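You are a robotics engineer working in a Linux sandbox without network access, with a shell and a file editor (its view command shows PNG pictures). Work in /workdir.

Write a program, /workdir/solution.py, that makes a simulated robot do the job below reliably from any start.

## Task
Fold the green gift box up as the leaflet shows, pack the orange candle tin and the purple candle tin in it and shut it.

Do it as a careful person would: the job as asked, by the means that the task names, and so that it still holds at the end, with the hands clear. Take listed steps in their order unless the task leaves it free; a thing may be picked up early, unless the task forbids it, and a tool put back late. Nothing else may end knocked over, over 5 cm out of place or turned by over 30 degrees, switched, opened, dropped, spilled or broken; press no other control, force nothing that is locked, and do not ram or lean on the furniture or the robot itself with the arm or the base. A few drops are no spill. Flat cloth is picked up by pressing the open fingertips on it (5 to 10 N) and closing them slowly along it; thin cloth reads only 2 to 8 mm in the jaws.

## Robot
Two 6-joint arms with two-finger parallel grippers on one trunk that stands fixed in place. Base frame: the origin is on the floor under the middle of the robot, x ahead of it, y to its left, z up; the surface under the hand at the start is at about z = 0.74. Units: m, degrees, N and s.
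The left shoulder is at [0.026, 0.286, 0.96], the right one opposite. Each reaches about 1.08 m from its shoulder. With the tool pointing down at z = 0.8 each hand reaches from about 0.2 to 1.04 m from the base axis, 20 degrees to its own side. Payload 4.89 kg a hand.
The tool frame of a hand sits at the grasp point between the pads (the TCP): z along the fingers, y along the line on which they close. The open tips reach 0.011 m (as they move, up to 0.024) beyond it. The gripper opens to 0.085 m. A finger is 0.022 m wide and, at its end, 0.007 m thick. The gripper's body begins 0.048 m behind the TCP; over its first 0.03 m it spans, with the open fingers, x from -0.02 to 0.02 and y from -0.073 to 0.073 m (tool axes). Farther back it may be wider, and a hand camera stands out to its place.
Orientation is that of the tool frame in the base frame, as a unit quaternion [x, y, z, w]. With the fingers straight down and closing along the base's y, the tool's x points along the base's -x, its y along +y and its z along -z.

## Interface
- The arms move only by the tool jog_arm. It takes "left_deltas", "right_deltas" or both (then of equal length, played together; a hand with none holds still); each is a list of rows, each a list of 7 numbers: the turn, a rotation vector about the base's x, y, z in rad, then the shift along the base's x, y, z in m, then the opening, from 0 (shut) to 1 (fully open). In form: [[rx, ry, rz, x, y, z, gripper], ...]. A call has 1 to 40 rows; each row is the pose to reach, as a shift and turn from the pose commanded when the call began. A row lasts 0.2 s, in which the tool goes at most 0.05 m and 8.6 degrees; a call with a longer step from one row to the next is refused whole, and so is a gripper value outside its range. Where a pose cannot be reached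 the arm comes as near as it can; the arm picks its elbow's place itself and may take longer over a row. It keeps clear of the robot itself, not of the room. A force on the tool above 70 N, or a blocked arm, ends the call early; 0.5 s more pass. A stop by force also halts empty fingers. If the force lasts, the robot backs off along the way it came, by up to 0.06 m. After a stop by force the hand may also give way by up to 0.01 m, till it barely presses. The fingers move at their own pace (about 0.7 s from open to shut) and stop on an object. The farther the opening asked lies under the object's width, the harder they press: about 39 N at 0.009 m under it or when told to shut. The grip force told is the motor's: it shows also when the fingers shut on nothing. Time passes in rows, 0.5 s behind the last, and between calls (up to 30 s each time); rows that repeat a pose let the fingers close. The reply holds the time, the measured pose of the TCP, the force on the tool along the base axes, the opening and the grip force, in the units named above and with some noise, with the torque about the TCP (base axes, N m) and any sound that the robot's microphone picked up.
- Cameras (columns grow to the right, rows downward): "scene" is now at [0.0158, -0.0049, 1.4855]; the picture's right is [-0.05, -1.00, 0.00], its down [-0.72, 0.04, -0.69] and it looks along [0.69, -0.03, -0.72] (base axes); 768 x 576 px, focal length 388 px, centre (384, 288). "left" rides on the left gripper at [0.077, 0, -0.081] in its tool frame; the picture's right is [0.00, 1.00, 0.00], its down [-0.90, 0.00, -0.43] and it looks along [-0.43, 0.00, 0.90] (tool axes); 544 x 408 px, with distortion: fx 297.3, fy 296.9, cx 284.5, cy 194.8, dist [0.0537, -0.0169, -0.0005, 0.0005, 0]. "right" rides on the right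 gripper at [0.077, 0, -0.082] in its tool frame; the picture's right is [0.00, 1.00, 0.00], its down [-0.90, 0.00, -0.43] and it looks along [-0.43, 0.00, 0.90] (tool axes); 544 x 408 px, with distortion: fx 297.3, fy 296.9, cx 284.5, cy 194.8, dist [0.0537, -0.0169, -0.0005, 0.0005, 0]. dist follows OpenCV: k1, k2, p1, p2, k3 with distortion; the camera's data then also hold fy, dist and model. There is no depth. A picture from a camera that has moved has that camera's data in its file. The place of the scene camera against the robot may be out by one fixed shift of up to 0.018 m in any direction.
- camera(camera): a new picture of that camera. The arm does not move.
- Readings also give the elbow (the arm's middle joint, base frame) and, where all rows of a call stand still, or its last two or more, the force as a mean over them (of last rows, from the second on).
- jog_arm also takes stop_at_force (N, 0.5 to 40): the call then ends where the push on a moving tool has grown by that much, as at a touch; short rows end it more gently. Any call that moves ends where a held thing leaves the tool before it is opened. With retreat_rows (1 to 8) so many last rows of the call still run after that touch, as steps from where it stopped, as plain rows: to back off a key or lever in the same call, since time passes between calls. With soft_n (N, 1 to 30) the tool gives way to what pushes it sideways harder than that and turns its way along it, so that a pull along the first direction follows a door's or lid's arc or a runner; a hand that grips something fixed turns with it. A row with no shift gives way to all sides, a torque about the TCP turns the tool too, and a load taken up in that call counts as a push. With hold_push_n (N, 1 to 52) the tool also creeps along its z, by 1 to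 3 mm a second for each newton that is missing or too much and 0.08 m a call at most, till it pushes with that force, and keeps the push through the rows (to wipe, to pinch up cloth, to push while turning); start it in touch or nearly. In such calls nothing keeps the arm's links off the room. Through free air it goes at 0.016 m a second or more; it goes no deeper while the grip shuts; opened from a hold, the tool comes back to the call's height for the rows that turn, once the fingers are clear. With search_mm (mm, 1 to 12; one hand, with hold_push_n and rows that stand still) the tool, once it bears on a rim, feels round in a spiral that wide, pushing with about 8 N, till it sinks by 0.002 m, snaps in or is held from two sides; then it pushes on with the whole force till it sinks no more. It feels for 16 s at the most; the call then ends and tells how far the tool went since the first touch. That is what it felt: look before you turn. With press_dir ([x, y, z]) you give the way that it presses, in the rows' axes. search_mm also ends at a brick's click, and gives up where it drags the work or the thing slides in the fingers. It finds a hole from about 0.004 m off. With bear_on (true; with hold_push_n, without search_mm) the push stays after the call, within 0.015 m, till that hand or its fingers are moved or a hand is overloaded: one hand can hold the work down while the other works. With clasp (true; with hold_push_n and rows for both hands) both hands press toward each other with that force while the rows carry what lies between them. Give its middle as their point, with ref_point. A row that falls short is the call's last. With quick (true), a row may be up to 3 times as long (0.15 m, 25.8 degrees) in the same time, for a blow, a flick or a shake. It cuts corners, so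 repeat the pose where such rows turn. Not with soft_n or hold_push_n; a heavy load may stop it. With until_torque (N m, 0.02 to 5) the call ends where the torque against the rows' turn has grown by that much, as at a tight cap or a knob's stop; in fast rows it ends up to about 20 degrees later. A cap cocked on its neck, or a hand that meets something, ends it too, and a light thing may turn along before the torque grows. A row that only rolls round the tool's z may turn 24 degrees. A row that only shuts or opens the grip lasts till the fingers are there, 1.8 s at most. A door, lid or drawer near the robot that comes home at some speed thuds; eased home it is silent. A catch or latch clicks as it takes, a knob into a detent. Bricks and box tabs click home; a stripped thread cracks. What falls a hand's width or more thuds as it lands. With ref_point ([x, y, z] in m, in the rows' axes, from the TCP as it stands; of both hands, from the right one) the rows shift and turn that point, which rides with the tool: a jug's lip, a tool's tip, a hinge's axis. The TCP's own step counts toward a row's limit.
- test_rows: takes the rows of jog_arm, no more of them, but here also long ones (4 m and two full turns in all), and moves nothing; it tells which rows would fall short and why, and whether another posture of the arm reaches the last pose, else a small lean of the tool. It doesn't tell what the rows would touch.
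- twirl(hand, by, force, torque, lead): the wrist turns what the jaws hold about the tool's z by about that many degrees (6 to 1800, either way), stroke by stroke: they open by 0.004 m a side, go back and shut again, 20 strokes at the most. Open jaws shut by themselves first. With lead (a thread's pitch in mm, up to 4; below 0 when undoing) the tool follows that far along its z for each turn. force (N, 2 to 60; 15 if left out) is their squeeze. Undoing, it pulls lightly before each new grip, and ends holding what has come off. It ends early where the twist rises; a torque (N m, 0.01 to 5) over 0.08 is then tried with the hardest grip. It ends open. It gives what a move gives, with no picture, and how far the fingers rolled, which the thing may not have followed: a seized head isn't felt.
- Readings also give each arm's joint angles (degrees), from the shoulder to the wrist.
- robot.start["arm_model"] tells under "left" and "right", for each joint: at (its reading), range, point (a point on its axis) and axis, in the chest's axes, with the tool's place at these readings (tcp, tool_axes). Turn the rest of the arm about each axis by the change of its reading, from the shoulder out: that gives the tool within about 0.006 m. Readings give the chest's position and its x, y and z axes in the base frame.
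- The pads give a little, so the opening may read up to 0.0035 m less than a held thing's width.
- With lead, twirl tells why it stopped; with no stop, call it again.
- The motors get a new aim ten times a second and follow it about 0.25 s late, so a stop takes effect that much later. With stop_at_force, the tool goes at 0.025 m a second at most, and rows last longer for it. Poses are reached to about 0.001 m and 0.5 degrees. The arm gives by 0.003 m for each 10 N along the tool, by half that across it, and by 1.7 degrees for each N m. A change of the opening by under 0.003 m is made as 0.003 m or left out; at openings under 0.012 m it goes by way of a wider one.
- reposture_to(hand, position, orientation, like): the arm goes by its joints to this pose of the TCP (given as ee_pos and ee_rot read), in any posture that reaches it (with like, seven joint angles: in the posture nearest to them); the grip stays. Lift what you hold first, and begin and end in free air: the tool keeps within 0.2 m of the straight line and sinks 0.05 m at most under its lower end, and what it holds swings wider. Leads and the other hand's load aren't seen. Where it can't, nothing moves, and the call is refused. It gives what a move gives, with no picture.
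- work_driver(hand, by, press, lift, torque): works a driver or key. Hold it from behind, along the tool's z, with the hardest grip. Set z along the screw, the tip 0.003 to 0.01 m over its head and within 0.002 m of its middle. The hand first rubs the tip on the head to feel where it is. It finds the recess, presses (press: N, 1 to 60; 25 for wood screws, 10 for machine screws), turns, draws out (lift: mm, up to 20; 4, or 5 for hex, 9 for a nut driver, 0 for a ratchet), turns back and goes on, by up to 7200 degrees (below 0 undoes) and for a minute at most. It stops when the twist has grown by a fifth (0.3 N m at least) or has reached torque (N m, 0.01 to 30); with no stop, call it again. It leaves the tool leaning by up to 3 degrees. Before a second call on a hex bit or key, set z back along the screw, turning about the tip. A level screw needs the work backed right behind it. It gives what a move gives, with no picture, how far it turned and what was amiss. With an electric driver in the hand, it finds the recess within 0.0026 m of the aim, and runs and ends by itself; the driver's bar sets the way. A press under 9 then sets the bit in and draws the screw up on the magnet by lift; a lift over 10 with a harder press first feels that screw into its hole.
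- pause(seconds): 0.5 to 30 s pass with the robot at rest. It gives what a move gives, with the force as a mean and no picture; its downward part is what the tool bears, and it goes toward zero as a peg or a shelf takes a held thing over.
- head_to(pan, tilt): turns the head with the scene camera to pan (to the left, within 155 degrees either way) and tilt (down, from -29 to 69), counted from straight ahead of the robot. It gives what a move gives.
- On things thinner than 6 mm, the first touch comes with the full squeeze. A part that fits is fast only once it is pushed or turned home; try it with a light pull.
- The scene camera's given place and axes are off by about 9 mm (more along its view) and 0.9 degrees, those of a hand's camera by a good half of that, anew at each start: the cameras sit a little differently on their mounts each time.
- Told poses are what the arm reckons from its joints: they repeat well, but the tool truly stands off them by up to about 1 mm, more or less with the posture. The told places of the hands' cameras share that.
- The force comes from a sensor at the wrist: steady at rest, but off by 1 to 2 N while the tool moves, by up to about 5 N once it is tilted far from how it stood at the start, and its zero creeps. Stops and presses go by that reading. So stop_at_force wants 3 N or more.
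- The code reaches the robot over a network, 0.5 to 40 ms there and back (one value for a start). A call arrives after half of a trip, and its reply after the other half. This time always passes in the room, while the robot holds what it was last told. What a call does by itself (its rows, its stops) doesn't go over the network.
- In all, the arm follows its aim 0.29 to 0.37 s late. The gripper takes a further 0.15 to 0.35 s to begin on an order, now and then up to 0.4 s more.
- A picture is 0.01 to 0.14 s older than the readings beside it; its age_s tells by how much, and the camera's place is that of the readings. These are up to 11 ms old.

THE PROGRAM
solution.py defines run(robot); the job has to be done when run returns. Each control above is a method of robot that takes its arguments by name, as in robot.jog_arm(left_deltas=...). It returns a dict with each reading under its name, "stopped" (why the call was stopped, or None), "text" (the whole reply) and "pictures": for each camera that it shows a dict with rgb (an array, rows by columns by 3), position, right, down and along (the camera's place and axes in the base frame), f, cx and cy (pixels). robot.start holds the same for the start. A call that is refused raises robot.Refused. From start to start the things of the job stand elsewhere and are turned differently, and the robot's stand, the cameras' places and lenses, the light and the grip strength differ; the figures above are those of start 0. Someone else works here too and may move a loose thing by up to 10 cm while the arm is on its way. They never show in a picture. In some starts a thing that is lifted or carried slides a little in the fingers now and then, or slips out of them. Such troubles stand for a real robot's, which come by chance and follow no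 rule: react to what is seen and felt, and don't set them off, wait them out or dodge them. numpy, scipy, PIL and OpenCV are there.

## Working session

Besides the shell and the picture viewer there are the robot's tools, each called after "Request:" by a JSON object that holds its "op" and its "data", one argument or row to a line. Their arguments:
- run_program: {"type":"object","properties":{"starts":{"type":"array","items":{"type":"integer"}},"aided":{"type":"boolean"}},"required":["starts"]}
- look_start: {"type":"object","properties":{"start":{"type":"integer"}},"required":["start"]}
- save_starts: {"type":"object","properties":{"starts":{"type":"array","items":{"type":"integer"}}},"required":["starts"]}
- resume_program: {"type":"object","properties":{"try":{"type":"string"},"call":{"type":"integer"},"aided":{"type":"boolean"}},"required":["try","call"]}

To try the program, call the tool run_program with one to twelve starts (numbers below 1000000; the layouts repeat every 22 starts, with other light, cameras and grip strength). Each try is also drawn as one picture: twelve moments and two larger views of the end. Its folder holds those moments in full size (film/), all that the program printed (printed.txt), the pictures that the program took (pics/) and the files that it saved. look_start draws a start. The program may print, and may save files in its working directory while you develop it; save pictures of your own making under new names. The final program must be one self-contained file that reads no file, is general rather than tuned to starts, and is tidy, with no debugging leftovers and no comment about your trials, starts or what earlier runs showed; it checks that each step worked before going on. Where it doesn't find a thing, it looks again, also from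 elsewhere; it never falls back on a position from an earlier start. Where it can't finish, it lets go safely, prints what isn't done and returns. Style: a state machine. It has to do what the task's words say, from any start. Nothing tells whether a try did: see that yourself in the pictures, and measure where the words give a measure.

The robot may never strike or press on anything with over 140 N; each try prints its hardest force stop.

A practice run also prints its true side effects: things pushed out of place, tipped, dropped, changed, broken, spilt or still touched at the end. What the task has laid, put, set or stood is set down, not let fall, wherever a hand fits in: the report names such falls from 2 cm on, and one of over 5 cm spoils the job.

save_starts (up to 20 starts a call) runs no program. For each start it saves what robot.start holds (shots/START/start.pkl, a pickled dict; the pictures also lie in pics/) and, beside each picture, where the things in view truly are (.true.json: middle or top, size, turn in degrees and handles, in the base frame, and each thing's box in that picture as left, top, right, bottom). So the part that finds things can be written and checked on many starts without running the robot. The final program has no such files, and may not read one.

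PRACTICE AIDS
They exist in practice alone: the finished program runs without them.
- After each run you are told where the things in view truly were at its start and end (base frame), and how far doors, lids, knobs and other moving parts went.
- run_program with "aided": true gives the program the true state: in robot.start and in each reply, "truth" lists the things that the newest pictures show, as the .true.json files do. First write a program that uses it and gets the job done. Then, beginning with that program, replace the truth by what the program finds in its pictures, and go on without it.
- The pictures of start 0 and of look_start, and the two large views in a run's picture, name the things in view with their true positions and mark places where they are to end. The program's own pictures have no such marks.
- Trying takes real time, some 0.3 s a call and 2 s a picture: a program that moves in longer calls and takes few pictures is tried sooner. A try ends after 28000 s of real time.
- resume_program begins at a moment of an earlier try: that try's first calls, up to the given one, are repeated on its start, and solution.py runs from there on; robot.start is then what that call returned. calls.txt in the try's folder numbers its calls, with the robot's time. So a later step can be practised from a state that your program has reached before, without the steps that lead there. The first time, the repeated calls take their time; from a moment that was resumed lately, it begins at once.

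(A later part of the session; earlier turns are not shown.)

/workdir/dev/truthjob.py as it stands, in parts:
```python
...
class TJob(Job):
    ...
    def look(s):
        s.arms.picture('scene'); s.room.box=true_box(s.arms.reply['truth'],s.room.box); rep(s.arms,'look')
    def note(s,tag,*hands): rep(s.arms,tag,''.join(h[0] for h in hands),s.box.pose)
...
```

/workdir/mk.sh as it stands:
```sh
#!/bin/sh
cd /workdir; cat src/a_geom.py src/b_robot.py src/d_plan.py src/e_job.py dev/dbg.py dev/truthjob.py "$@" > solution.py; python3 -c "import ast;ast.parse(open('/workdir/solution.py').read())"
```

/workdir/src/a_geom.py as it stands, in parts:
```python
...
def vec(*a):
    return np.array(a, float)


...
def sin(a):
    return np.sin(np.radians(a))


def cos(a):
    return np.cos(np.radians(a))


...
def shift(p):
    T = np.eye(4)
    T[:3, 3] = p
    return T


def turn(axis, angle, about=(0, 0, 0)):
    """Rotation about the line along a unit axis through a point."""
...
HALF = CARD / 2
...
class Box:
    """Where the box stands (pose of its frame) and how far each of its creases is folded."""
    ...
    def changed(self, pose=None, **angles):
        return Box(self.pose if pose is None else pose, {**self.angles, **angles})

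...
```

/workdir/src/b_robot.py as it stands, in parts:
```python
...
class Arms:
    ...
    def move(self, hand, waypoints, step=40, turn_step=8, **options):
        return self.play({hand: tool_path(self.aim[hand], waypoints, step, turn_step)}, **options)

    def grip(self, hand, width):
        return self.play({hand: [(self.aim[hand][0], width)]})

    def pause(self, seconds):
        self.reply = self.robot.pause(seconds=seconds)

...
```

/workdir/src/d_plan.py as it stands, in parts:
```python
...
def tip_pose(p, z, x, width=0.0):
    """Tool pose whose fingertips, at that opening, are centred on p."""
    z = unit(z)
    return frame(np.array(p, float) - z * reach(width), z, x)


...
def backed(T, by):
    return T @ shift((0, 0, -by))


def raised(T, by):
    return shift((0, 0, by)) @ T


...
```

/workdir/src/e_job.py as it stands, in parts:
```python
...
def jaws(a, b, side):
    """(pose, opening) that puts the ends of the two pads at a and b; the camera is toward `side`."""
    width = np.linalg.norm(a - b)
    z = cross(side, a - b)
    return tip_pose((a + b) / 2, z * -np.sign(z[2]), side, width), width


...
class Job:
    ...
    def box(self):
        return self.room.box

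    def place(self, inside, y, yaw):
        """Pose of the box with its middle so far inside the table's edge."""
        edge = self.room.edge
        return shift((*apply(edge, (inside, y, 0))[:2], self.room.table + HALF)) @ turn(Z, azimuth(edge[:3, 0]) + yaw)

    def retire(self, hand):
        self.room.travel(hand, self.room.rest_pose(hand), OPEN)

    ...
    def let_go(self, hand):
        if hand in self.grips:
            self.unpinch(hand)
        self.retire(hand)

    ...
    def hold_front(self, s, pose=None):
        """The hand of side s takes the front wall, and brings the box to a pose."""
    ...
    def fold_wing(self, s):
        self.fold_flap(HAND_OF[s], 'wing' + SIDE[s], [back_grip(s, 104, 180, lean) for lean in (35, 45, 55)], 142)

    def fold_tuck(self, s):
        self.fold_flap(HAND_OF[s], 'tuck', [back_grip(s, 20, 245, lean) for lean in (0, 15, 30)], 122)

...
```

```bash
cd /workdir; cat dev/dbg.py dev/truthjob.py dev/e21.py dev/e22.py dev/e14.py dev/fake.py
```

```text
# ---- development helpers
import pickle
np.set_printoptions(precision=1, suppress=True, linewidth=200)
TN={'front wall':'front','back wall':'back','lid':'lid','tuck flap':'tuck'}
for _s,_n in(('R','right'),('L','left')):
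    for _a,_b in(('front ear','frontear'),('back ear','backear'),('lid wing','wing'),('outer wall','outer'),('wall top','top'),('inner wall','inner')): TN[_n+' '+_a]=_b+_s
def true_box(truth,old=None):
    ang=dict(old.angles) if old else {}; P=[];Q=[]; pose=old.pose if old else None; seen=[]
    for t in truth or []:
        n=t['name'][15:]
        if t['name']=='green gift box':
            pose=shift((*(1000*np.array(t['centre'][:2])),740+HALF))@turn(Z,t['yaw']); P+=[(0,0)]*2;Q+=[t['centre'][:2]]*2; tilt=(t['tilt'],t['centre'][2])
        if n in TN and t['name'].startswith('green'):
            ang[TN[n]]=t['now']; seen.append((TN[n],t))
    b=Box(pose,ang); F=Box(np.eye(4),ang).frames
    for n,t in seen:
        if n in('front','back','outerL','outerR'): P.append(PANELS[n].hinge[:2]); Q.append(t['pivot'][:2])
    if len(P)>=5:
        P=np.array(P,float);Q=1000*np.array(Q);p=P-P.mean(0);q=Q-Q.mean(0)
        y=azimuth(((p*q).sum(),(p[:,0]*q[:,1]-p[:,1]*q[:,0]).sum())); y0=azimuth(pose[:3,0]); y=y0+np.clip(wrap(y-y0),-.5,.5)
        R=turn(Z,y); b.pose=shift((*(Q.mean(0)-R[:2,:2]@P.mean(0)),740+HALF))@R
    b.seen=[n for n,_ in seen]
    return b
ONLY=()
def tstr(truth):
    s=' '.join('%s%.0f'%(TN[t['name'][15:]].replace('backear','be').replace('frontear','fe').replace('inner','in').replace('outer','out'),t['now']) for t in sorted(truth or [],key=lambda t:t['name']) if t['name'][15:] in TN and t['name'].startswith('green') and abs(t['now'])>0.9 and (not ONLY or TN[t['name'][15:]] in ONLY))
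    return s+' '+' '.join('@%d,%d,%d y%d t%d'%(*np.round(1000*np.array(t['centre'])),t['yaw'],t['tilt']) for t in truth or [] if t['name']=='green gift box')
def rep(A,tag,hands='',B=None):
    s=tag
    for h in HANDS:
        if h[0] in hands:
            T=A.pose(h); f=A.force(h); p=T[:3,3]+T[:3,2]*reach(A.width(h))
            if B is not None: p=apply(inv(B),p); f=f@B[:3,:3]
            s+=' %s%s F%s w%.0f'%(h[0],np.round(p).astype(int),np.round(f).astype(int),A.width(h))
    print(s,'|',tstr(A.reply.get('truth')),(A.reply.get('stopped') or '')[:22])
def tip(p,z,x,w=0):
    z=unit(z); return frame(np.array(p,float)-z*reach(w),z,x)
def why(room,hand,T,width,box=None,skip=(),other=None,tips=False):
    q,_,spare=arm_posture(hand,T); balls=body_balls(hand,T,width)
    if not tips: balls=balls[balls[:,3]>6.6]
    s='post %.0f q=%s table %.0f'%(posture_margin(q,spare),np.round(q).astype(int),(balls[:,2]-room.table-balls[:,3]).min())
    if box is not None:
        d={n:box.clearance(balls,[m for m in PANELS if m!=n]) for n in PANELS if n not in skip}
        s+=' '+' '.join('%s %.0f'%(n,v) for n,v in d.items() if v<12)
    if other is not None: s+=' other %.0f'%gap(balls,other)
    return s
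class Spy:
    def __init__(s,r): s.r=r; s.start=r.start; s.Refused=r.Refused; s.verbose=False
    def __getattr__(s,n):
        f=getattr(s.r,n)
        def g(**k):
            r=f(**k); h=[l for l in r.get('text','').split('\n') if l.startswith('heard')]
            if h: print('   >>',r['time_s'],*h,tstr(r.get('truth')))
            return r
        return g
class TJob(Job):
    def __init__(s,robot,xe=545):
        super().__init__(Spy(robot)); s.room.box=true_box(robot.start['truth']); s.room.edge=shift((xe,0,740))
        for h in HANDS:
            if s.arms.width(h)<5: s.arms.aim[h]=(s.arms.aim[h][0],0)
    def look(s):
        s.arms.picture('scene'); s.room.box=true_box(s.arms.reply['truth'],s.room.box); rep(s.arms,'look')
    def note(s,tag,*hands): rep(s.arms,tag,''.join(h[0] for h in hands),s.box.pose)
    def holding(s,hand,name):
        s.look(); s.grips[hand]=(name,inv(s.box.frames[name])@s.arms.pose(hand))
    def tins(s):
        return [1000*np.array(t['centre'][:2]) for t in s.arms.reply['truth'] if t['name']=='candle tin']
ONLY=('front','back','lid','topR','innerR','topL','innerL','tuck','wingL','wingR')
def run(robot):
    J=TJob(robot); J.holding('left','front')
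    J.let_go('left'); J.look(); J.hold_lid(-1); J.roll_side(1); J.retire('right'); J.look()
    J.hold_lid(1); J.let_go('left'); J.look(); J.roll_side(-1); J.retire('left'); J.let_go('right'); J.look()
    J.pack('left',(921,158),True); J.look(); print(J.tins())
    J.pack('right',(765,-329),False); J.look(); print(J.tins())
ONLY=('topL','innerL','outerL')
def run(robot):
    J=TJob(robot); arms=J.arms; s=-1; hand='left'; B=shift((665,2,741.45))@turn(Z,-90); J.room.box=J.box.changed(B)
    def at(p): return vec(s * p[0], 0, p[1])
    def astride(outer, inner):
        T, width = jaws(at(outer), at(inner), -Y)
        return B @ T, width
    def on_inner(fold, d):
        top = min(90, 0.72 * fold)
        return (vec(88.3, 67) + 6.8 * vec(-sin(top), cos(top)) + d * vec(-sin(fold), cos(fold)) + HALF * vec(cos(fold), sin(fold)))
    outer = vec(90, 45)
    way = [astride(outer, outer + w * vec(-sin(30), cos(30))) for w in (20, 45, 71)]
    way += [astride((90, z), on_inner(fold, 45)) for fold, z in ((67, 45), (90, 45), (112, 42))]
    for fold, d in ((135, 43), (150, 43)):
        way.append(astride((90, on_inner(fold, d)[1]), on_inner(fold, d)))
    arms.move(hand, [row for row in way for _ in range(3)], step=8, turn_step=6); J.note('150',hand)
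    for w,z in ((25,27),(20,27),(16,27),(12,27),(12,24),(12,21),(12,18)):
        arms.move(hand,[astride((90,z),(90-w,z))]*4); J.note('w%d z%d'%(w,z),hand)
    T=arms.aim[hand][0]; c=apply(B,at((84,18)))
    T=turn(B[:3,0],-25,c)@T
    arms.move(hand,[(raised(T,8),12)],step=5,turn_step=3); J.note('lean',hand)
    arms.move(hand,[(raised(T,-14),12)],step=3,stop_at_force=12); J.note('palm',hand)
    arms.grip(hand,24); J.note('open',hand)
    arms.move(hand,[(raised(backed(arms.aim[hand][0],80),10),24)],step=20); J.note('out',hand)
ONLY=('front','back','backearL','frontearL','backearR','frontearR')
def run(robot):
    J=TJob(robot)
    J.raise_front(); J.look(); J.fold_front(); J.fold_back()
    J.take_hold(-1,J.place(120,0,-90))
    J.fold_ear('back',-1); J.fold_ear('front',-1); J.retire('left')
    J.unpinch('right'); J.retire('right'); J.look()
    J.take_hold(1)
    J.fold_ear('back',1); J.fold_ear('front',1); J.retire('right'); J.look()
"""kinematic stand-in for the robot: catches coding and planning errors offline"""
import sys,pickle,json,time,numpy as np,importlib.util
from scipy.spatial.transform import Rotation
spec=importlib.util.spec_from_file_location('sol','/workdir/solution.py'); S=importlib.util.module_from_spec(spec); spec.loader.exec_module(S)
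class Fake:
    Refused=Exception
    def __init__(s,i):
        s.start=pickle.load(open(f'/workdir/shots/{i}/start.pkl','rb')); s.start['truth']=json.load(open(f'/workdir/shots/{i}/pics/000_scene.true.json'))['things']; s.r=dict(s.start); s.r['truth']=[]; s.n=0; s.rows=0
    def jog_arm(s,**k):
        s.n+=1; s.r=dict(s.r)
        for h in('left','right'):
            if h+'_deltas' in k:
                D=np.array(k[h+'_deltas']); s.rows+=len(D); D0=np.vstack([np.zeros(7),D])
                assert len(D)<=40 and np.linalg.norm(np.diff(D0[:,3:6],axis=0),axis=1).max()<=0.05,'step'
                Q=Rotation.from_rotvec(D0[:,:3]); assert np.degrees((Q[1:]*Q[:-1].inv()).magnitude()).max()<=8.6,'turn'
                d=D[-1]; s.r[h+'_ee_pos']=list(s.r[h+'_ee_pos']+d[3:6]); s.r[h+'_ee_rot']=list((Rotation.from_rotvec(d[:3])*Rotation.from_quat(s.r[h+'_ee_rot'])).as_quat()); s.r[h+'_grip_width']=max(0.003,d[6]*0.085)
        return s.r
    def camera(s,camera): return s.r
    def pause(s,seconds): return s.r
    def head_to(s,**k): return s.r
if __name__=='__main__':
    S.rep=lambda *a,**k:None
    for i in sys.argv[1:]:
        t=time.time(); f=Fake(int(i))
        try: S.run(f); print(i,'ok',f.n,f.rows,round(time.time()-t,1))
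        except S.Trouble as e:
            import traceback; print(i,'TROUBLE',e,[x.name for x in traceback.extract_tb(e.__traceback__)][2:])
```

View /workdir/start0/pics/000_scene.png

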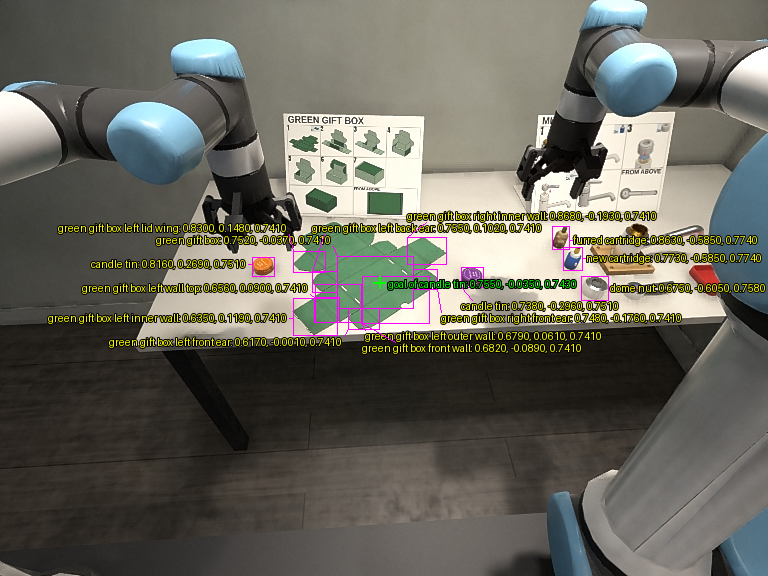

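```bash
cd /workdir; ls runs/035_start10 runs/035_start10/film runs/035_start10/pics; cat runs/035_start10/printed.txt | cut -c1-220; echo; cat runs/036_start10/printed.txt | cut -c1-200; echo; cat runs/033_start10/printed.txt | cut -c1-200; echo; cat runs/032_start10/printed.txt | cut -c1-200
```

```text
runs/035_start10:
calls.txt
film
film.png
pics
printed.txt
solution.py

runs/035_start10/film:
00_277s.png
01_277s.png
02_284s.png
03_299s.png
04_315s.png
05_341s.png
06_361s.png
07_381s.png
08_402s.png
09_411s.png
10_433s.png
11_433s.png

runs/035_start10/pics:
125_scene.json
125_scene.png
126_scene.json
126_scene.png
130_scene.json
130_scene.png
149_scene.json
149_scene.png
156_scene.json
156_scene.png
175_scene.json
175_scene.png
190_scene.json
190_scene.png
203_scene.json
203_scene.png
look | back72 front86 @666,1,742 y-90 t0 
look |  @665,1,741 y-90 t0 
pinch l[-52  97 132] F[ 2 -1  2] w3 | back72 front84 @665,1,742 y-90 t0 
rolled r[85  1 25] F[-3 -4 14] w10 | back87 front85 lid4 inR100 wingR-2 topR80 @662,1,741 y-89 t0  heard: click, click
pressed r[84  0 70] F[0 0 2] w0 | back88 front88 lid3 inR99 wingR-1 topR80 tuck-2 @663,1,742 y-89 t0 stopped in row 10 (rig
look | back89 front88 lid2 inR99 wingR-1 topR80 tuck-1 @663,1,742 y-90 t0 
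pinch r[ 52  54 138] F[-2 -1  1] w3 | back89 lid2 inR99 topR80 tuck-1 @664,1,742 y-90 t0 
look | back89 front88 lid2 inR99 topR80 tuck-1 @665,2,742 y-90 t0 
rolled l[-82   1  28] F[12 -3 17] w20 | back89 front88 inL77 wingL-1 topL88 lid2 topR80 tuck-1 @666,3,741 y-91 t0 
pressed l[-84   0  70] F[0 0 2] w0 | back90 front88 inL109 wingL-1 topL70 lid2 topR80 tuck-2 @666,1,742 y-91 t0 stopped in row 11 (lef
look | inL109 wingL-1 topL69 inR99 topR80 @666,1,741 y-91 t0 
before l[-162  252   18] F[1 1 1] w85 | back90 inL109 wingL-1 topL69 lid1 tuck-1 @666,1,741 y-91 t0 
[-0.1 -0.3 -1. ] 55.300000000000004
set l[-17   8  13] F[0 0 0] w55 | back89 front88 inL109 topL69 lid-3 inR99 topR80 @669,1,742 y-91 t0 stopped in row 5 (left
look | inL109 wingL-1 topL69 inR99 topR80 @672,7,741 y-91 t0 
[array([677.,  41.]), array([ 765., -329.])]
before r[334  99  18] F[-1  0  1] w85 | back89 front88 lid-1 inR99 topR80 @672,7,741 y-91 t0 
[-0.1  0.2 -1. ] 54.4
set r[21 -1 24] F[0 1 2] w54 | back89 front88 inL109 topL70 lid-1 inR99 topR80 @672,7,741 y-91 t0 stopped in row 3 (righ
look | inL109 wingL-1 topL70 inR99 topR80 @672,7,741 y-91 t0 
[array([677.,  41.]), array([670., -14.])]

150 l[-72   0  32] F[-1 -1  4] w32 | inL47 outL90 topL99 @665,1,741 y-91 t0 
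w25 z27 l[-77   0  27] F[ 0 -2  3] w26 | inL58 outL90 topL99 @666,2,742 y-91 t0 
w20 z27 l[-79   0  27] F[ 3 -2  0] w22 | inL64 outL89 topL98 @666,2,742 y-91 t0 
w16 z27 l[-80   0  28] F[ 4 -2  2] w21 | inL70 outL89 topL94 @666,3,742 y-91 t0 
w12 z27 l[-83   1  29] F[ 4 -3  3] w18 | inL88 outL89 topL80 @666,3,742 y-91 t0 
w12 z24 l[-83   1  28] F[ 3 -4 11] w17 | inL89 outL89 topL80 @666,3,741 y-91 t0 
w12 z21 l[-83   1  28] F[ 2 -6 16] w17 | inL90 outL89 topL80 @666,3,741 y-91 t0 
w12 z18 l[-83   1  28] F[ 2 -8 22] w17 | inL90 outL89 topL79 @666,3,741 y-91 t0 
Traceback (most recent call last):
  File "solution.py", line 896, in run
    arms.move(hand,[(raised(T,8),12)],step=5,turn_step=3); J.note('lean',hand)
    ~~~~~~~~~^^^^^^^^^^^^^^^^^^^^^^^^^^^^^^^^^^^^^^^^^^^^
  File "solution.py", line 337, in move
    return self.play({hand: tool_path(self.aim[hand], waypoints, step, turn_step)}, **options)
           ~~~~~~~~~^^^^^^^^^^^^^^^^^^^^^^^^^^^^^^^^^^^^^^^^^^^^^^^^^^^^^^^^^^^^^^^^^^^^^^^^^^
  File "solution.py", line 331, in play
    raise Trouble(f'the {h} hand did not get where it was sent')
<run_path>.Trouble: the left hand did not get where it was sent

phi135 [] r[70  0 38] F[0 1 3] w41 | back87 front84 lid3 beR90 feR90 inR44 outR90 topR89 @662,1,741 y-90 t0 
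phi150 [] r[74  0 30] F[0 0 3] w30 | back88 front84 lid3 beR90 feR90 inR59 outR90 topR91 @662,1,741 y-90 t0 
phi162 [] r[78 -1 24] F[0 0 2] w24 | back88 front84 lid3 beR89 feR89 inR72 outR89 topR90 @662,1,741 y-90 t0 
phi171 [] r[80  0 24] F[-3 -1  6] w20 | back88 front84 lid3 beR89 feR89 inR79 outR89 topR87 @662,1,741 y-90 t0 
phi177 [] r[84  0 24] F[-2 -1  9] w14 | back88 front84 lid2 beR89 feR89 inR103 outR90 topR71 @662,0,741 y-90 t0 
phi183 [] r[85  0 23] F[-3 -1  8] w9 | back87 front84 lid3 beR90 feR90 inR105 outR90 topR75 @662,1,741 y-90 t0 
look | back88 front84 lid2 beR90 inR103 topR76 @662,1,742 y-90 t0 

look | back72 front86 beR77 feR84 @666,1,742 y-90 t0 
look | feR84 @665,1,741 y-90 t0 
lid grip [-0.7 -0.7  0. ] post 26 q=[  3  48  67 100  44 -85] table 137 lid 1 tuck 1 wingL 0
pinch l[-52  96 131] F[ 2 -1  1] w3 | back72 front84 beR77 @665,1,742 y-90 t0 
rolled l[-52  54 138] F[ 3 -2  1] w3 | back89 front84 lid2 beR77 @664,2,757 y-90 t10 
under r[206   0 -24] F[-2 -2  0] w0 | back88 lid2 beR77 feR84 outR1 @663,3,757 y-90 t10 
down l[-52  54 138] F[-1 -1  5] w3 | back88 lid2 beR77 feR84 inR7 outR16 topR8 @663,2,742 y-90 t0 
up l[-52  54 137] F[0 0 5] w3 r[94  0 44] F[-1 -1  2] w0 | back87 front83 lid3 beR89 feR89 inR1 outR87 topR1 @662,2,742 y-90 t0 
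open r[74  0 77] F[ 0 -3  0] w74 | back87 front83 lid5 beR90 feR90 inR10 outR90 topR13 @659,2,743 y-90 t2 
phi67 r[68  0 70] F[ 0 -2  2] w68 | back87 front83 lid3 beR90 feR90 inR13 outR90 topR36 @661,2,742 y-90 t0 
phi90 r[65  0 61] F[ 1 -1  2] w60 | back87 front83 lid3 beR90 feR90 inR10 outR90 topR71 @661,2,741 y-90 t0 
phi112 r[65  0 49] F[0 1 2] w52 | back87 front83 lid3 beR90 feR90 inR21 outR90 topR86 @662,2,741 y-90 t0 
phi135 r[71  0 41] F[-1  1  3] w40 | back87 front83 lid3 beR90 feR90 inR42 outR90 topR89 @662,1,741 y-90 t0 
phi150 r[75  0 36] F[0 0 1] w30 | back88 front84 lid3 beR90 feR90 inR57 outR90 topR90 @662,1,742 y-90 t0 
phi165 r[80  0 34] F[0 0 1] w20 | back88 front84 lid3 beR90 feR90 inR81 outR90 topR84 @662,2,742 y-90 t0 
phi175 r[85  1 36] F[5 1 6] w16 | back88 front84 lid3 beR92 feR91 inR108 outR90 topR69 @663,2,741 y-90 t0 
phi183 r[86  0 36] F[4 2 4] w16 | back88 front84 lid3 beR90 feR90 inR108 outR90 topR72 @663,3,742 y-90 t0 
look | back88 front84 lid2 beR84 inR62 @663,1,741 y-90 t0 
```

```bash
cd /workdir; cat > dev/e23.py <<'E'
ONLY=('topL','innerL','outerL','back','front')
def run(robot):
    J=TJob(robot); arms=J.arms; s=-1; hand='left'; B=shift((665,2,741.45))@turn(Z,-90); J.room.box=J.box.changed(B)
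    def at(p): return vec(s * p[0], 0, p[1])
    def astride(outer, inner):
        T, width = jaws(at(outer), at(inner), -Y)
        return B @ T, width
    def on_inner(fold, d):
        top = min(90, 0.72 * fold)
        return (vec(88.3, 67) + 6.8 * vec(-sin(top), cos(top)) + d * vec(-sin(fold), cos(fold)) + HALF * vec(cos(fold), sin(fold)))
    outer = vec(90, 45)
    way = [astride(outer, outer + w * vec(-sin(30), cos(30))) for w in (20, 45, 71)]
    way += [astride((90, z), on_inner(fold, 45)) for fold, z in ((67, 45), (90, 45), (112, 42))]
    for fold, d in ((135, 43), (150, 43)):
        way.append(astride((90, on_inner(fold, d)[1]), on_inner(fold, d)))
    arms.move(hand, [row for row in way for _ in range(3)], step=8, turn_step=6); J.note('150',hand)
    arms.grip('right',25); J.note('free',hand)
    for w,z in ((25,27),(20,27),(16,27),(12,27),(8,27),(4,27),(0,27)):
        T=astride((90,z),(90-max(w,9),z))[0]
        arms.move(hand,[(T,w)]*4); J.note('w%d z%d'%(w,z),hand)
    arms.grip(hand,24); J.note('open',hand)
    arms.move(hand,[(raised(backed(arms.aim[hand][0],80),10),24)],step=20); J.note('out',hand)
E
./mk.sh dev/e23.py; python3 - <<'E'
import json
t=json.load(open('/workdir/shots/10/pics/000_scene.true.json'))
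for x in t['things']:
    if 'left inner' in x['name'] or 'tuck' in x['name'] or x['name']=='green gift box' or 'goal' in x['name'] or x['name']=='candle tin': print(x)
E
```

```text
{'name': 'green gift box', 'centre': [0.75, -0.037, 0.741], 'size': [0.176, 0.108, 0.003], 'yaw': -88.0, 'tilt': 0, 'foot_top_z': [0.74, 0.743], 'box': [306, 253, 376, 293]}
{'name': 'candle tin', 'centre': [0.921, 0.158, 0.751], 'size': [0.055, 0.055, 0.022], 'yaw': 178.0, 'tilt': 0, 'foot_top_z': [0.74, 0.762], 'box': [256, 229, 276, 246]}
{'name': 'candle tin', 'centre': [0.765, -0.329, 0.751], 'size': [0.055, 0.055, 0.022], 'yaw': -92.0, 'tilt': 0, 'foot_top_z': [0.74, 0.762], 'box': [433, 242, 454, 261]}
{'name': 'green gift box left inner wall', 'centre': [0.744, 0.158, 0.741], 'handles': [[0.743, 0.183, 0.741]], 'moves': 'turns', 'axis': [1.0, 0.03, 0.0], 'pivot': [0.745, 0.125, 0.741], 'now': 0.0, 'shut_open': [90.0, 0.0], 'box': [253, 268, 280, 300]}
```

Request:
{"op": "resume_program", "data": {
  "try": "035_start10",
  "call": 131,
  "aided": true
}}

```text
start 10: the program ran to its end; ended at 376 s after 11 calls; force stops 0; side effects: none; picture: runs/037_start10/film.png
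truly, at the start (base frame, m): green gift box middle [0.75, -0.037, 0.741], turned -88.0 degrees; candle tin middle [0.921, 0.158, 0.751], turned 178.0 degrees; green gift box inside top [0.754, -0.037, 0.743], turned -88.0 degrees; candle tin middle [0.765, -0.329, 0.751], turned -92.0 degrees; green gift box left inner wall middle [0.744, 0.158, 0.741], turned to 0.0 degrees (shut 90.0, open 0.0); green gift box left front ear middle [0.661, 0.069, 0.741], turned to -0.0 degrees (shut 90.0, open 0.0); green gift box left wall top middle [0.745, 0.121, 0.741], turned to 0.0 degrees (shut 90.0, open 0.0); green gift box left outer wall middle [0.746, 0.085, 0.741], turned to -0.0 degrees (shut 90.0, open 0.0); dome nut middle [0.675, -0.655, 0.758], turned -90.0 degrees; green gift box left back ear middle [0.833, 0.074, 0.741], turned to 0.0 degrees (shut 90.0, open 0.0); green gift box front wall middle [0.663, -0.04, 0.741], turned to 0.0 degrees (shut 90.0, open 0.0); green gift box back wall middle [0.838, -0.035, 0.741], turned to -0.0 degrees (shut 90.0, open 0.0); green gift box left lid wing middle [0.92, 0.07, 0.741], turned to 0.0 degrees (shut 90.0, open 0.0); new cartridge middle [0.773, -0.635, 0.774], turned -90.0 degrees
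truly, at the end (base frame, m): green gift box middle [0.666, 0.002, 0.741], turned -90.0 degrees; candle tin middle [0.921, 0.158, 0.751], turned 178.0 degrees; green gift box inside top [0.67, 0.002, 0.743], turned -90.0 degrees; candle tin middle [0.765, -0.329, 0.751], turned -92.0 degrees; green gift box right lid wing middle [0.722, -0.1, 0.861], turned to -0.2 degrees (shut 90.0, open 0.0); green gift box left lid wing middle [0.722, 0.103, 0.861], turned to -1.0 degrees (shut 90.0, open 0.0); green gift box left wall top middle [0.666, 0.087, 0.809], turned to 77.6 degrees (shut 90.0, open 0.0); green gift box lid middle [0.722, 0.002, 0.861], turned to 1.0 degrees (shut 90.0, open 0.0); green gift box tuck flap middle [0.723, 0.002, 0.943], turned to -1.3 degrees (shut 90.0, open 0.0); green gift box right wall top middle [0.666, -0.083, 0.809], turned to 80.1 degrees (shut 90.0, open 0.0); green gift box left inner wall middle [0.666, 0.083, 0.777], turned to 101.6 degrees (shut 90.0, open 0.0); green gift box left outer wall middle [0.666, 0.09, 0.775], turned to 89.7 degrees (shut 90.0, open 0.0); green gift box left front ear middle [0.635, 0.087, 0.774], turned to 89.5 degrees (shut 90.0, open 0.0); green gift box left back ear middle [0.697, 0.087, 0.774], turned to 89.5 degrees (shut 90.0, open 0.0); green gift box right back ear middle [0.697, -0.083, 0.774], turned to 89.5 degrees (shut 90.0, open 0.0); green gift box right inner wall middle [0.666, -0.08, 0.777], turned to 99.2 degrees (shut 90.0, open 0.0)
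truly, parts that move: green gift box left inner wall turns from 90 (shut) to 0 (open) degrees: 0 at the start, 0 to 104.5 on the way, 101.6 at the end; green gift box left front ear turns from 90 (shut) to 0 (open) degrees: -0 at the start, -0 to 89.5 on the way, 89.5 at the end; green gift box left wall top turns from 90 (shut) to 0 (open) degrees: 0 at the start, 0 to 98.7 on the way, 77.6 at the end; green gift box left outer wall turns from 90 (shut) to 0 (open) degrees: -0 at the start, -0 to 89.8 on the way, 89.7 at the end; green gift box left back ear turns from 90 (shut) to 0 (open) degrees: 0 at the start, 0 to 89.5 on the way, 89.5 at the end; green gift box front wall turns from 90 (shut) to 0 (open) degrees: 0 at the start, 0 to 88 on the way, 87.9 at the end; green gift box back wall turns from 90 (shut) to 0 (open) degrees: -0 at the start, -0 to 89.2 on the way, 88.8 at the end; green gift box left lid wing turns from 90 (shut) to 0 (open) degrees: 0 at the start, -1 to 0 on the way, -1 at the end
150 l[-73   0  31] F[ 1 -1  3] w32 | back89 front88 inL48 outL90 topL99 @665,1,741 y-91 t0 
free l[-74   0  31] F[1 0 3] w32 | back89 front88 inL48 outL90 topL99 @665,2,741 y-91 t0 
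w25 z27 l[-77   0  27] F[0 0 2] w25 | back89 front88 inL59 outL90 topL98 @666,2,741 y-90 t0 
w20 z27 l[-79   0  27] F[0 1 1] w22 | back89 front88 inL66 outL89 topL96 @666,2,742 y-90 t0 
w16 z27 l[-82   0  27] F[1 0 2] w21 | back89 front88 inL72 outL89 topL92 @666,4,742 y-90 t0 
w12 z27 l[-83   1  28] F[ 0 -1  3] w16 | back89 front88 inL94 outL89 topL77 @666,3,741 y-90 t0 
w8 z27 l[-84   0  28] F[1 1 4] w10 | back89 front88 inL104 outL90 topL76 @666,1,742 y-90 t0 
w4 z27 l[-85   0  28] F[0 0 3] w9 | back89 front88 inL104 outL90 topL76 @666,1,742 y-90 t0 
w0 z27 l[-85   0  28] F[ 0 -1  3] w9 | back89 front88 inL104 outL90 topL76 @666,1,742 y-90 t0 
open l[-84   0  26] F[0 0 1] w24 | back89 front88 inL102 outL90 topL78 @666,2,741 y-90 t0 
out l[-85   0 116] F[0 0 0] w24 | inL102 outL90 topL78 @666,2,741 y-90 t0
```

```bash
cd /workdir; cat > dev/e24.py <<'E'
ONLY=('topL','innerL','outerL','back','front')
def run(robot):
    J=TJob(robot); arms=J.arms; s=-1; hand='left'; B=shift((666,2,741.45))@turn(Z,-90); J.room.box=J.box.changed(B)
    arms.grip(hand,0)
    over=B@tip_pose((s*84.5,0,72),-Z,-Y)
    arms.move(hand,[(over,0)],step=15); J.note('over',hand)
    for z in (69,67,65,63,61,59):
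        arms.move(hand,[(raised(over,z-72),0)]*3); J.note('z%d'%z,hand)
    arms.pause(10); J.note('wait',hand)
    arms.move(hand,[(raised(over,20),0)]*3); J.note('up',hand)
    arms.pause(10); J.note('wait',hand)
E
./mk.sh dev/e24.py; tail -3 runs/037_start10/calls.txt
```

```text
140 373.3 s jog_arm
141 374.6 s jog_arm
142 376.2 s jog_arm
```

Request:
{"op": "resume_program", "data": {
  "try": "037_start10",
  "call": 142,
  "aided": true
}}

```text
start 10: the program ran to its end; ended at 408 s after 11 calls; force stops 0; side effects: none; picture: runs/038_start10/film.png
truly, at the start (base frame, m): green gift box middle [0.75, -0.037, 0.741], turned -88.0 degrees; candle tin middle [0.921, 0.158, 0.751], turned 178.0 degrees; green gift box inside top [0.754, -0.037, 0.743], turned -88.0 degrees; candle tin middle [0.765, -0.329, 0.751], turned -92.0 degrees; green gift box left inner wall middle [0.744, 0.158, 0.741], turned to 0.0 degrees (shut 90.0, open 0.0); green gift box left front ear middle [0.661, 0.069, 0.741], turned to -0.0 degrees (shut 90.0, open 0.0); green gift box left wall top middle [0.745, 0.121, 0.741], turned to 0.0 degrees (shut 90.0, open 0.0); green gift box left outer wall middle [0.746, 0.085, 0.741], turned to -0.0 degrees (shut 90.0, open 0.0); dome nut middle [0.675, -0.655, 0.758], turned -90.0 degrees; green gift box left back ear middle [0.833, 0.074, 0.741], turned to 0.0 degrees (shut 90.0, open 0.0); green gift box front wall middle [0.663, -0.04, 0.741], turned to 0.0 degrees (shut 90.0, open 0.0); green gift box back wall middle [0.838, -0.035, 0.741], turned to -0.0 degrees (shut 90.0, open 0.0); green gift box left lid wing middle [0.92, 0.07, 0.741], turned to 0.0 degrees (shut 90.0, open 0.0); new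 cartridge middle [0.773, -0.635, 0.774], turned -90.0 degrees
truly, at the end (base frame, m): green gift box middle [0.666, 0.002, 0.741], turned -90.0 degrees; candle tin middle [0.921, 0.158, 0.751], turned 178.0 degrees; green gift box inside top [0.67, 0.002, 0.743], turned -90.0 degrees; candle tin middle [0.765, -0.329, 0.751], turned -92.0 degrees; green gift box right lid wing middle [0.721, -0.1, 0.861], turned to -0.2 degrees (shut 90.0, open 0.0); green gift box left wall top middle [0.667, 0.087, 0.809], turned to 87.3 degrees (shut 90.0, open 0.0); green gift box left lid wing middle [0.722, 0.104, 0.861], turned to -1.0 degrees (shut 90.0, open 0.0); green gift box lid middle [0.721, 0.002, 0.861], turned to 0.9 degrees (shut 90.0, open 0.0); green gift box left inner wall middle [0.667, 0.083, 0.776], turned to 92.1 degrees (shut 90.0, open 0.0); green gift box left outer wall middle [0.667, 0.091, 0.775], turned to 89.6 degrees (shut 90.0, open 0.0); green gift box tuck flap middle [0.721, 0.002, 0.943], turned to -1.3 degrees (shut 90.0, open 0.0); green gift box left front ear middle [0.636, 0.087, 0.774], turned to 89.5 degrees (shut 90.0, open 0.0); green gift box left back ear middle [0.697, 0.087, 0.774], turned to 89.5 degrees (shut 90.0, open 0.0); green gift box right wall top middle [0.666, -0.083, 0.809], turned to 80.1 degrees (shut 90.0, open 0.0); green gift box right back ear middle [0.696, -0.083, 0.774], turned to 89.5 degrees (shut 90.0, open 0.0); green gift box right inner wall middle [0.666, -0.079, 0.777], turned to 99.2 degrees (shut 90.0, open 0.0)
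truly, parts that move: green gift box left inner wall turns from 90 (shut) to 0 (open) degrees: 0 at the start, 0 to 104.5 on the way, 92.1 at the end; green gift box left front ear turns from 90 (shut) to 0 (open) degrees: -0 at the start, -0 to 89.8 on the way, 89.5 at the end; green gift box left wall top turns from 90 (shut) to 0 (open) degrees: 0 at the start, 0 to 98.7 on the way, 87.3 at the end; green gift box left outer wall turns from 90 (shut) to 0 (open) degrees: -0 at the start, -0 to 90.3 on the way, 89.6 at the end; green gift box left back ear turns from 90 (shut) to 0 (open) degrees: 0 at the start, 0 to 89.8 on the way, 89.5 at the end; green gift box front wall turns from 90 (shut) to 0 (open) degrees: 0 at the start, 0 to 89.4 on the way, 89.4 at the end; green gift box back wall turns from 90 (shut) to 0 (open) degrees: -0 at the start, -0 to 89.4 on the way, 89.4 at the end; green gift box left lid wing turns from 90 (shut) to 0 (open) degrees: 0 at the start, -1 to 0 on the way, -1 at the end
over l[-85   0  72] F[0 0 1] w0 | back89 front88 inL102 outL90 topL78 @666,2,741 y-90 t0 
z69 l[-85   0  70] F[1 0 1] w0 | back89 front88 inL101 outL90 topL78 @666,2,741 y-90 t0 
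   >> 381.2 heard: click, click back89 front89 inL99 outL90 topL80 @666,2,741 y-90 t0
z67 l[-85   0  69] F[ 1 -1  5] w0 | back89 front89 inL99 outL90 topL80 @666,2,741 y-90 t0 
z65 l[-84   0  69] F[ 0 -2  9] w0 | back89 front89 inL99 outL90 topL80 @666,2,741 y-90 t0 
z63 l[-84   0  69] F[ 0 -3 13] w0 | back89 front89 inL99 outL90 topL80 @666,2,741 y-90 t0 
z61 l[-84   0  69] F[ 1 -4 16] w0 | back89 front89 inL96 outL90 topL83 @666,2,741 y-90 t0 
z59 l[-84   0  68] F[ 1 -6 19] w0 | back89 front89 inL93 outL90 topL87 @666,2,741 y-90 t0 
wait l[-84   0  68] F[ 1 -5 19] w0 | back89 front89 inL93 outL90 topL87 @666,2,741 y-90 t0 
up l[-85   0  92] F[1 0 0] w0 | inL92 outL90 topL87 @666,2,741 y-90 t0 
wait l[-85   0  92] F[1 0 0] w0 | inL92 outL90 topL87 @666,2,741 y-90 t0
```

```bash
cd /workdir; cat > dev/e25.py <<'E'
ONLY=('front','back','lid','tuck','wingL','wingR')
def run(robot):
    J=TJob(robot); J.room.box=Box(J.box.pose,dict(front=89,back=89,**{n+s:90 for n in('outer','top','inner','frontear','backear') for s in'LR'})); J.look()
    J.hold_front(1,J.place(90,0,-90)); J.fold_wing(-1); J.retire('left'); J.let_go('right'); J.look()
    J.hold_front(-1); J.fold_wing(1); J.fold_tuck(1); J.retire('right'); J.look()
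E
./mk.sh dev/e25.py; tail -2 runs/035_start10/calls.txt
```

```text
168 432.8 s jog_arm
169 432.8 s camera
```

Request:
{"op": "resume_program", "data": {
  "try": "035_start10",
  "call": 169,
  "aided": true
}}

```text
start 10: the program ran to its end; ended at 554 s after 46 calls; force stops 0; side effects: gift box front is still touched; picture: runs/039_start10/film.png
truly, at the start (base frame, m): green gift box middle [0.75, -0.037, 0.741], turned -88.0 degrees; candle tin middle [0.921, 0.158, 0.751], turned 178.0 degrees; green gift box inside top [0.754, -0.037, 0.743], turned -88.0 degrees; candle tin middle [0.765, -0.329, 0.751], turned -92.0 degrees; green gift box left inner wall middle [0.744, 0.158, 0.741], turned to 0.0 degrees (shut 90.0, open 0.0); green gift box left front ear middle [0.661, 0.069, 0.741], turned to -0.0 degrees (shut 90.0, open 0.0); green gift box left wall top middle [0.745, 0.121, 0.741], turned to 0.0 degrees (shut 90.0, open 0.0); green gift box left outer wall middle [0.746, 0.085, 0.741], turned to -0.0 degrees (shut 90.0, open 0.0); dome nut middle [0.675, -0.655, 0.758], turned -90.0 degrees; green gift box left back ear middle [0.833, 0.074, 0.741], turned to 0.0 degrees (shut 90.0, open 0.0); green gift box front wall middle [0.663, -0.04, 0.741], turned to 0.0 degrees (shut 90.0, open 0.0); green gift box back wall middle [0.838, -0.035, 0.741], turned to -0.0 degrees (shut 90.0, open 0.0); green gift box left lid wing middle [0.92, 0.07, 0.741], turned to 0.0 degrees (shut 90.0, open 0.0); new cartridge middle [0.773, -0.635, 0.774], turned -90.0 degrees
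truly, at the end (base frame, m): green gift box middle [0.634, 0.001, 0.742], turned -90.0 degrees; candle tin middle [0.639, 0.02, 0.754], turned 178.0 degrees; green gift box inside top [0.638, 0.001, 0.743], turned -90.0 degrees; candle tin middle [0.631, -0.034, 0.754], turned -92.0 degrees; green gift box left front ear middle [0.603, 0.086, 0.774], turned to 89.2 degrees (shut 90.0, open 0.0); green gift box front wall middle [0.579, 0.0, 0.775], turned to 88.0 degrees (shut 90.0, open 0.0); green gift box left inner wall middle [0.634, 0.067, 0.784], turned to 80.5 degrees (shut 90.0, open 0.0); green gift box left wall top middle [0.634, 0.089, 0.81], turned to 67.4 degrees (shut 90.0, open 0.0); green gift box left outer wall middle [0.634, 0.09, 0.775], turned to 87.4 degrees (shut 90.0, open 0.0); green gift box left back ear middle [0.666, 0.086, 0.775], turned to 89.2 degrees (shut 90.0, open 0.0); green gift box left lid wing middle [0.671, 0.085, 0.862], turned to 72.8 degrees (shut 90.0, open 0.0); green gift box back wall middle [0.69, 0.001, 0.775], turned to 87.5 degrees (shut 90.0, open 0.0); green gift box right front ear middle [0.603, -0.085, 0.774], turned to 89.5 degrees (shut 90.0, open 0.0); green gift box lid middle [0.695, 0.001, 0.861], turned to -1.3 degrees (shut 90.0, open 0.0); green gift box right inner wall middle [0.635, -0.081, 0.777], turned to 99.1 degrees (shut 90.0, open 0.0); green gift box right wall top middle [0.635, -0.085, 0.809], turned to 80.2 degrees (shut 90.0, open 0.0)
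truly, parts that move: green gift box left inner wall turns from 90 (shut) to 0 (open) degrees: 0 at the start, 0 to 109.4 on the way, 80.5 at the end; green gift box left front ear turns from 90 (shut) to 0 (open) degrees: -0 at the start, -0 to 89.5 on the way, 89.2 at the end; green gift box left wall top turns from 90 (shut) to 0 (open) degrees: 0 at the start, 0 to 97.5 on the way, 67.4 at the end; green gift box left outer wall turns from 90 (shut) to 0 (open) degrees: -0 at the start, -0 to 89.9 on the way, 87.4 at the end; green gift box left back ear turns from 90 (shut) to 0 (open) degrees: 0 at the start, 0 to 89.5 on the way, 89.2 at the end; green gift box front wall turns from 90 (shut) to 0 (open) degrees: 0 at the start, 0 to 88.8 on the way, 88 at the end; green gift box back wall turns from 90 (shut) to 0 (open) degrees: -0 at the start, -0 to 89.5 on the way, 87.5 at the end; green gift box left lid wing turns from 90 (shut) to 0 (open) degrees: 0 at the start, -1.1 to 123.7 on the way, 72.8 at the end
look | wingL-1 @672,7,741 y-91 t0 
pinch r[ 40 -55  36] F[-2  0  1] w3 | back89 front89 lid-1 @672,7,742 y-91 t0 
carried r[ 40 -57  36] F[-2  0  0] w3 | back89 front89 lid-1 @635,-1,744 y-90 t2 
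look | back89 front89 lid-1 @635,-1,744 y-90 t2 
pinch l[-104   58  126] F[ 2 -1  0] w3 | back88 front88 wingL-1 lid-3 @635,-2,743 y-91 t2 
crease l[-62  35 127] F[ 0 -1 -1] w3 | front88 wingL124 lid-2 tuck-1 @636,-2,743 y-90 t2 
look | back87 front88 wingL73 lid-1 tuck-1 @635,-1,743 y-90 t2 
look | wingL73 @634,-2,741 y-90 t0 
pinch l[-40 -56  36] F[2 0 1] w3 | back88 front88 wingL73 lid-1 @634,0,742 y-90 t0 
look | back88 front88 wingL73 lid-1 @634,0,742 y-90 t0 
pinch r[104  61 126] F[-2 -1  1] w3 | back88 front88 wingL73 lid-1 @634,1,741 y-90 t0 
crease r[ 62  38 128] F[-1  1  1] w3 | front88 wingL73 lid-1 wingR124 tuck-1 @634,0,742 y-90 t0 
look | back88 front88 wingL73 lid-1 wingR73 tuck-1 @634,1,742 y-90 t0 
pinch r[ 20  65 191] F[-1 -1  0] w3 | back88 front88 wingL73 lid-2 wingR73 tuck-1 @634,1,742 y-90 t0 
crease r[ 20  44 170] F[-4 -1 -2] w3 | back87 front88 wingL73 wingR73 tuck97 @635,1,742 y-90 t0 
look | back87 front88 wingL73 lid-1 wingR73 tuck57 @634,1,742 y-90 t0 
look | back88 front88 wingL73 lid-1 @634,1,742 y-90 t0
```

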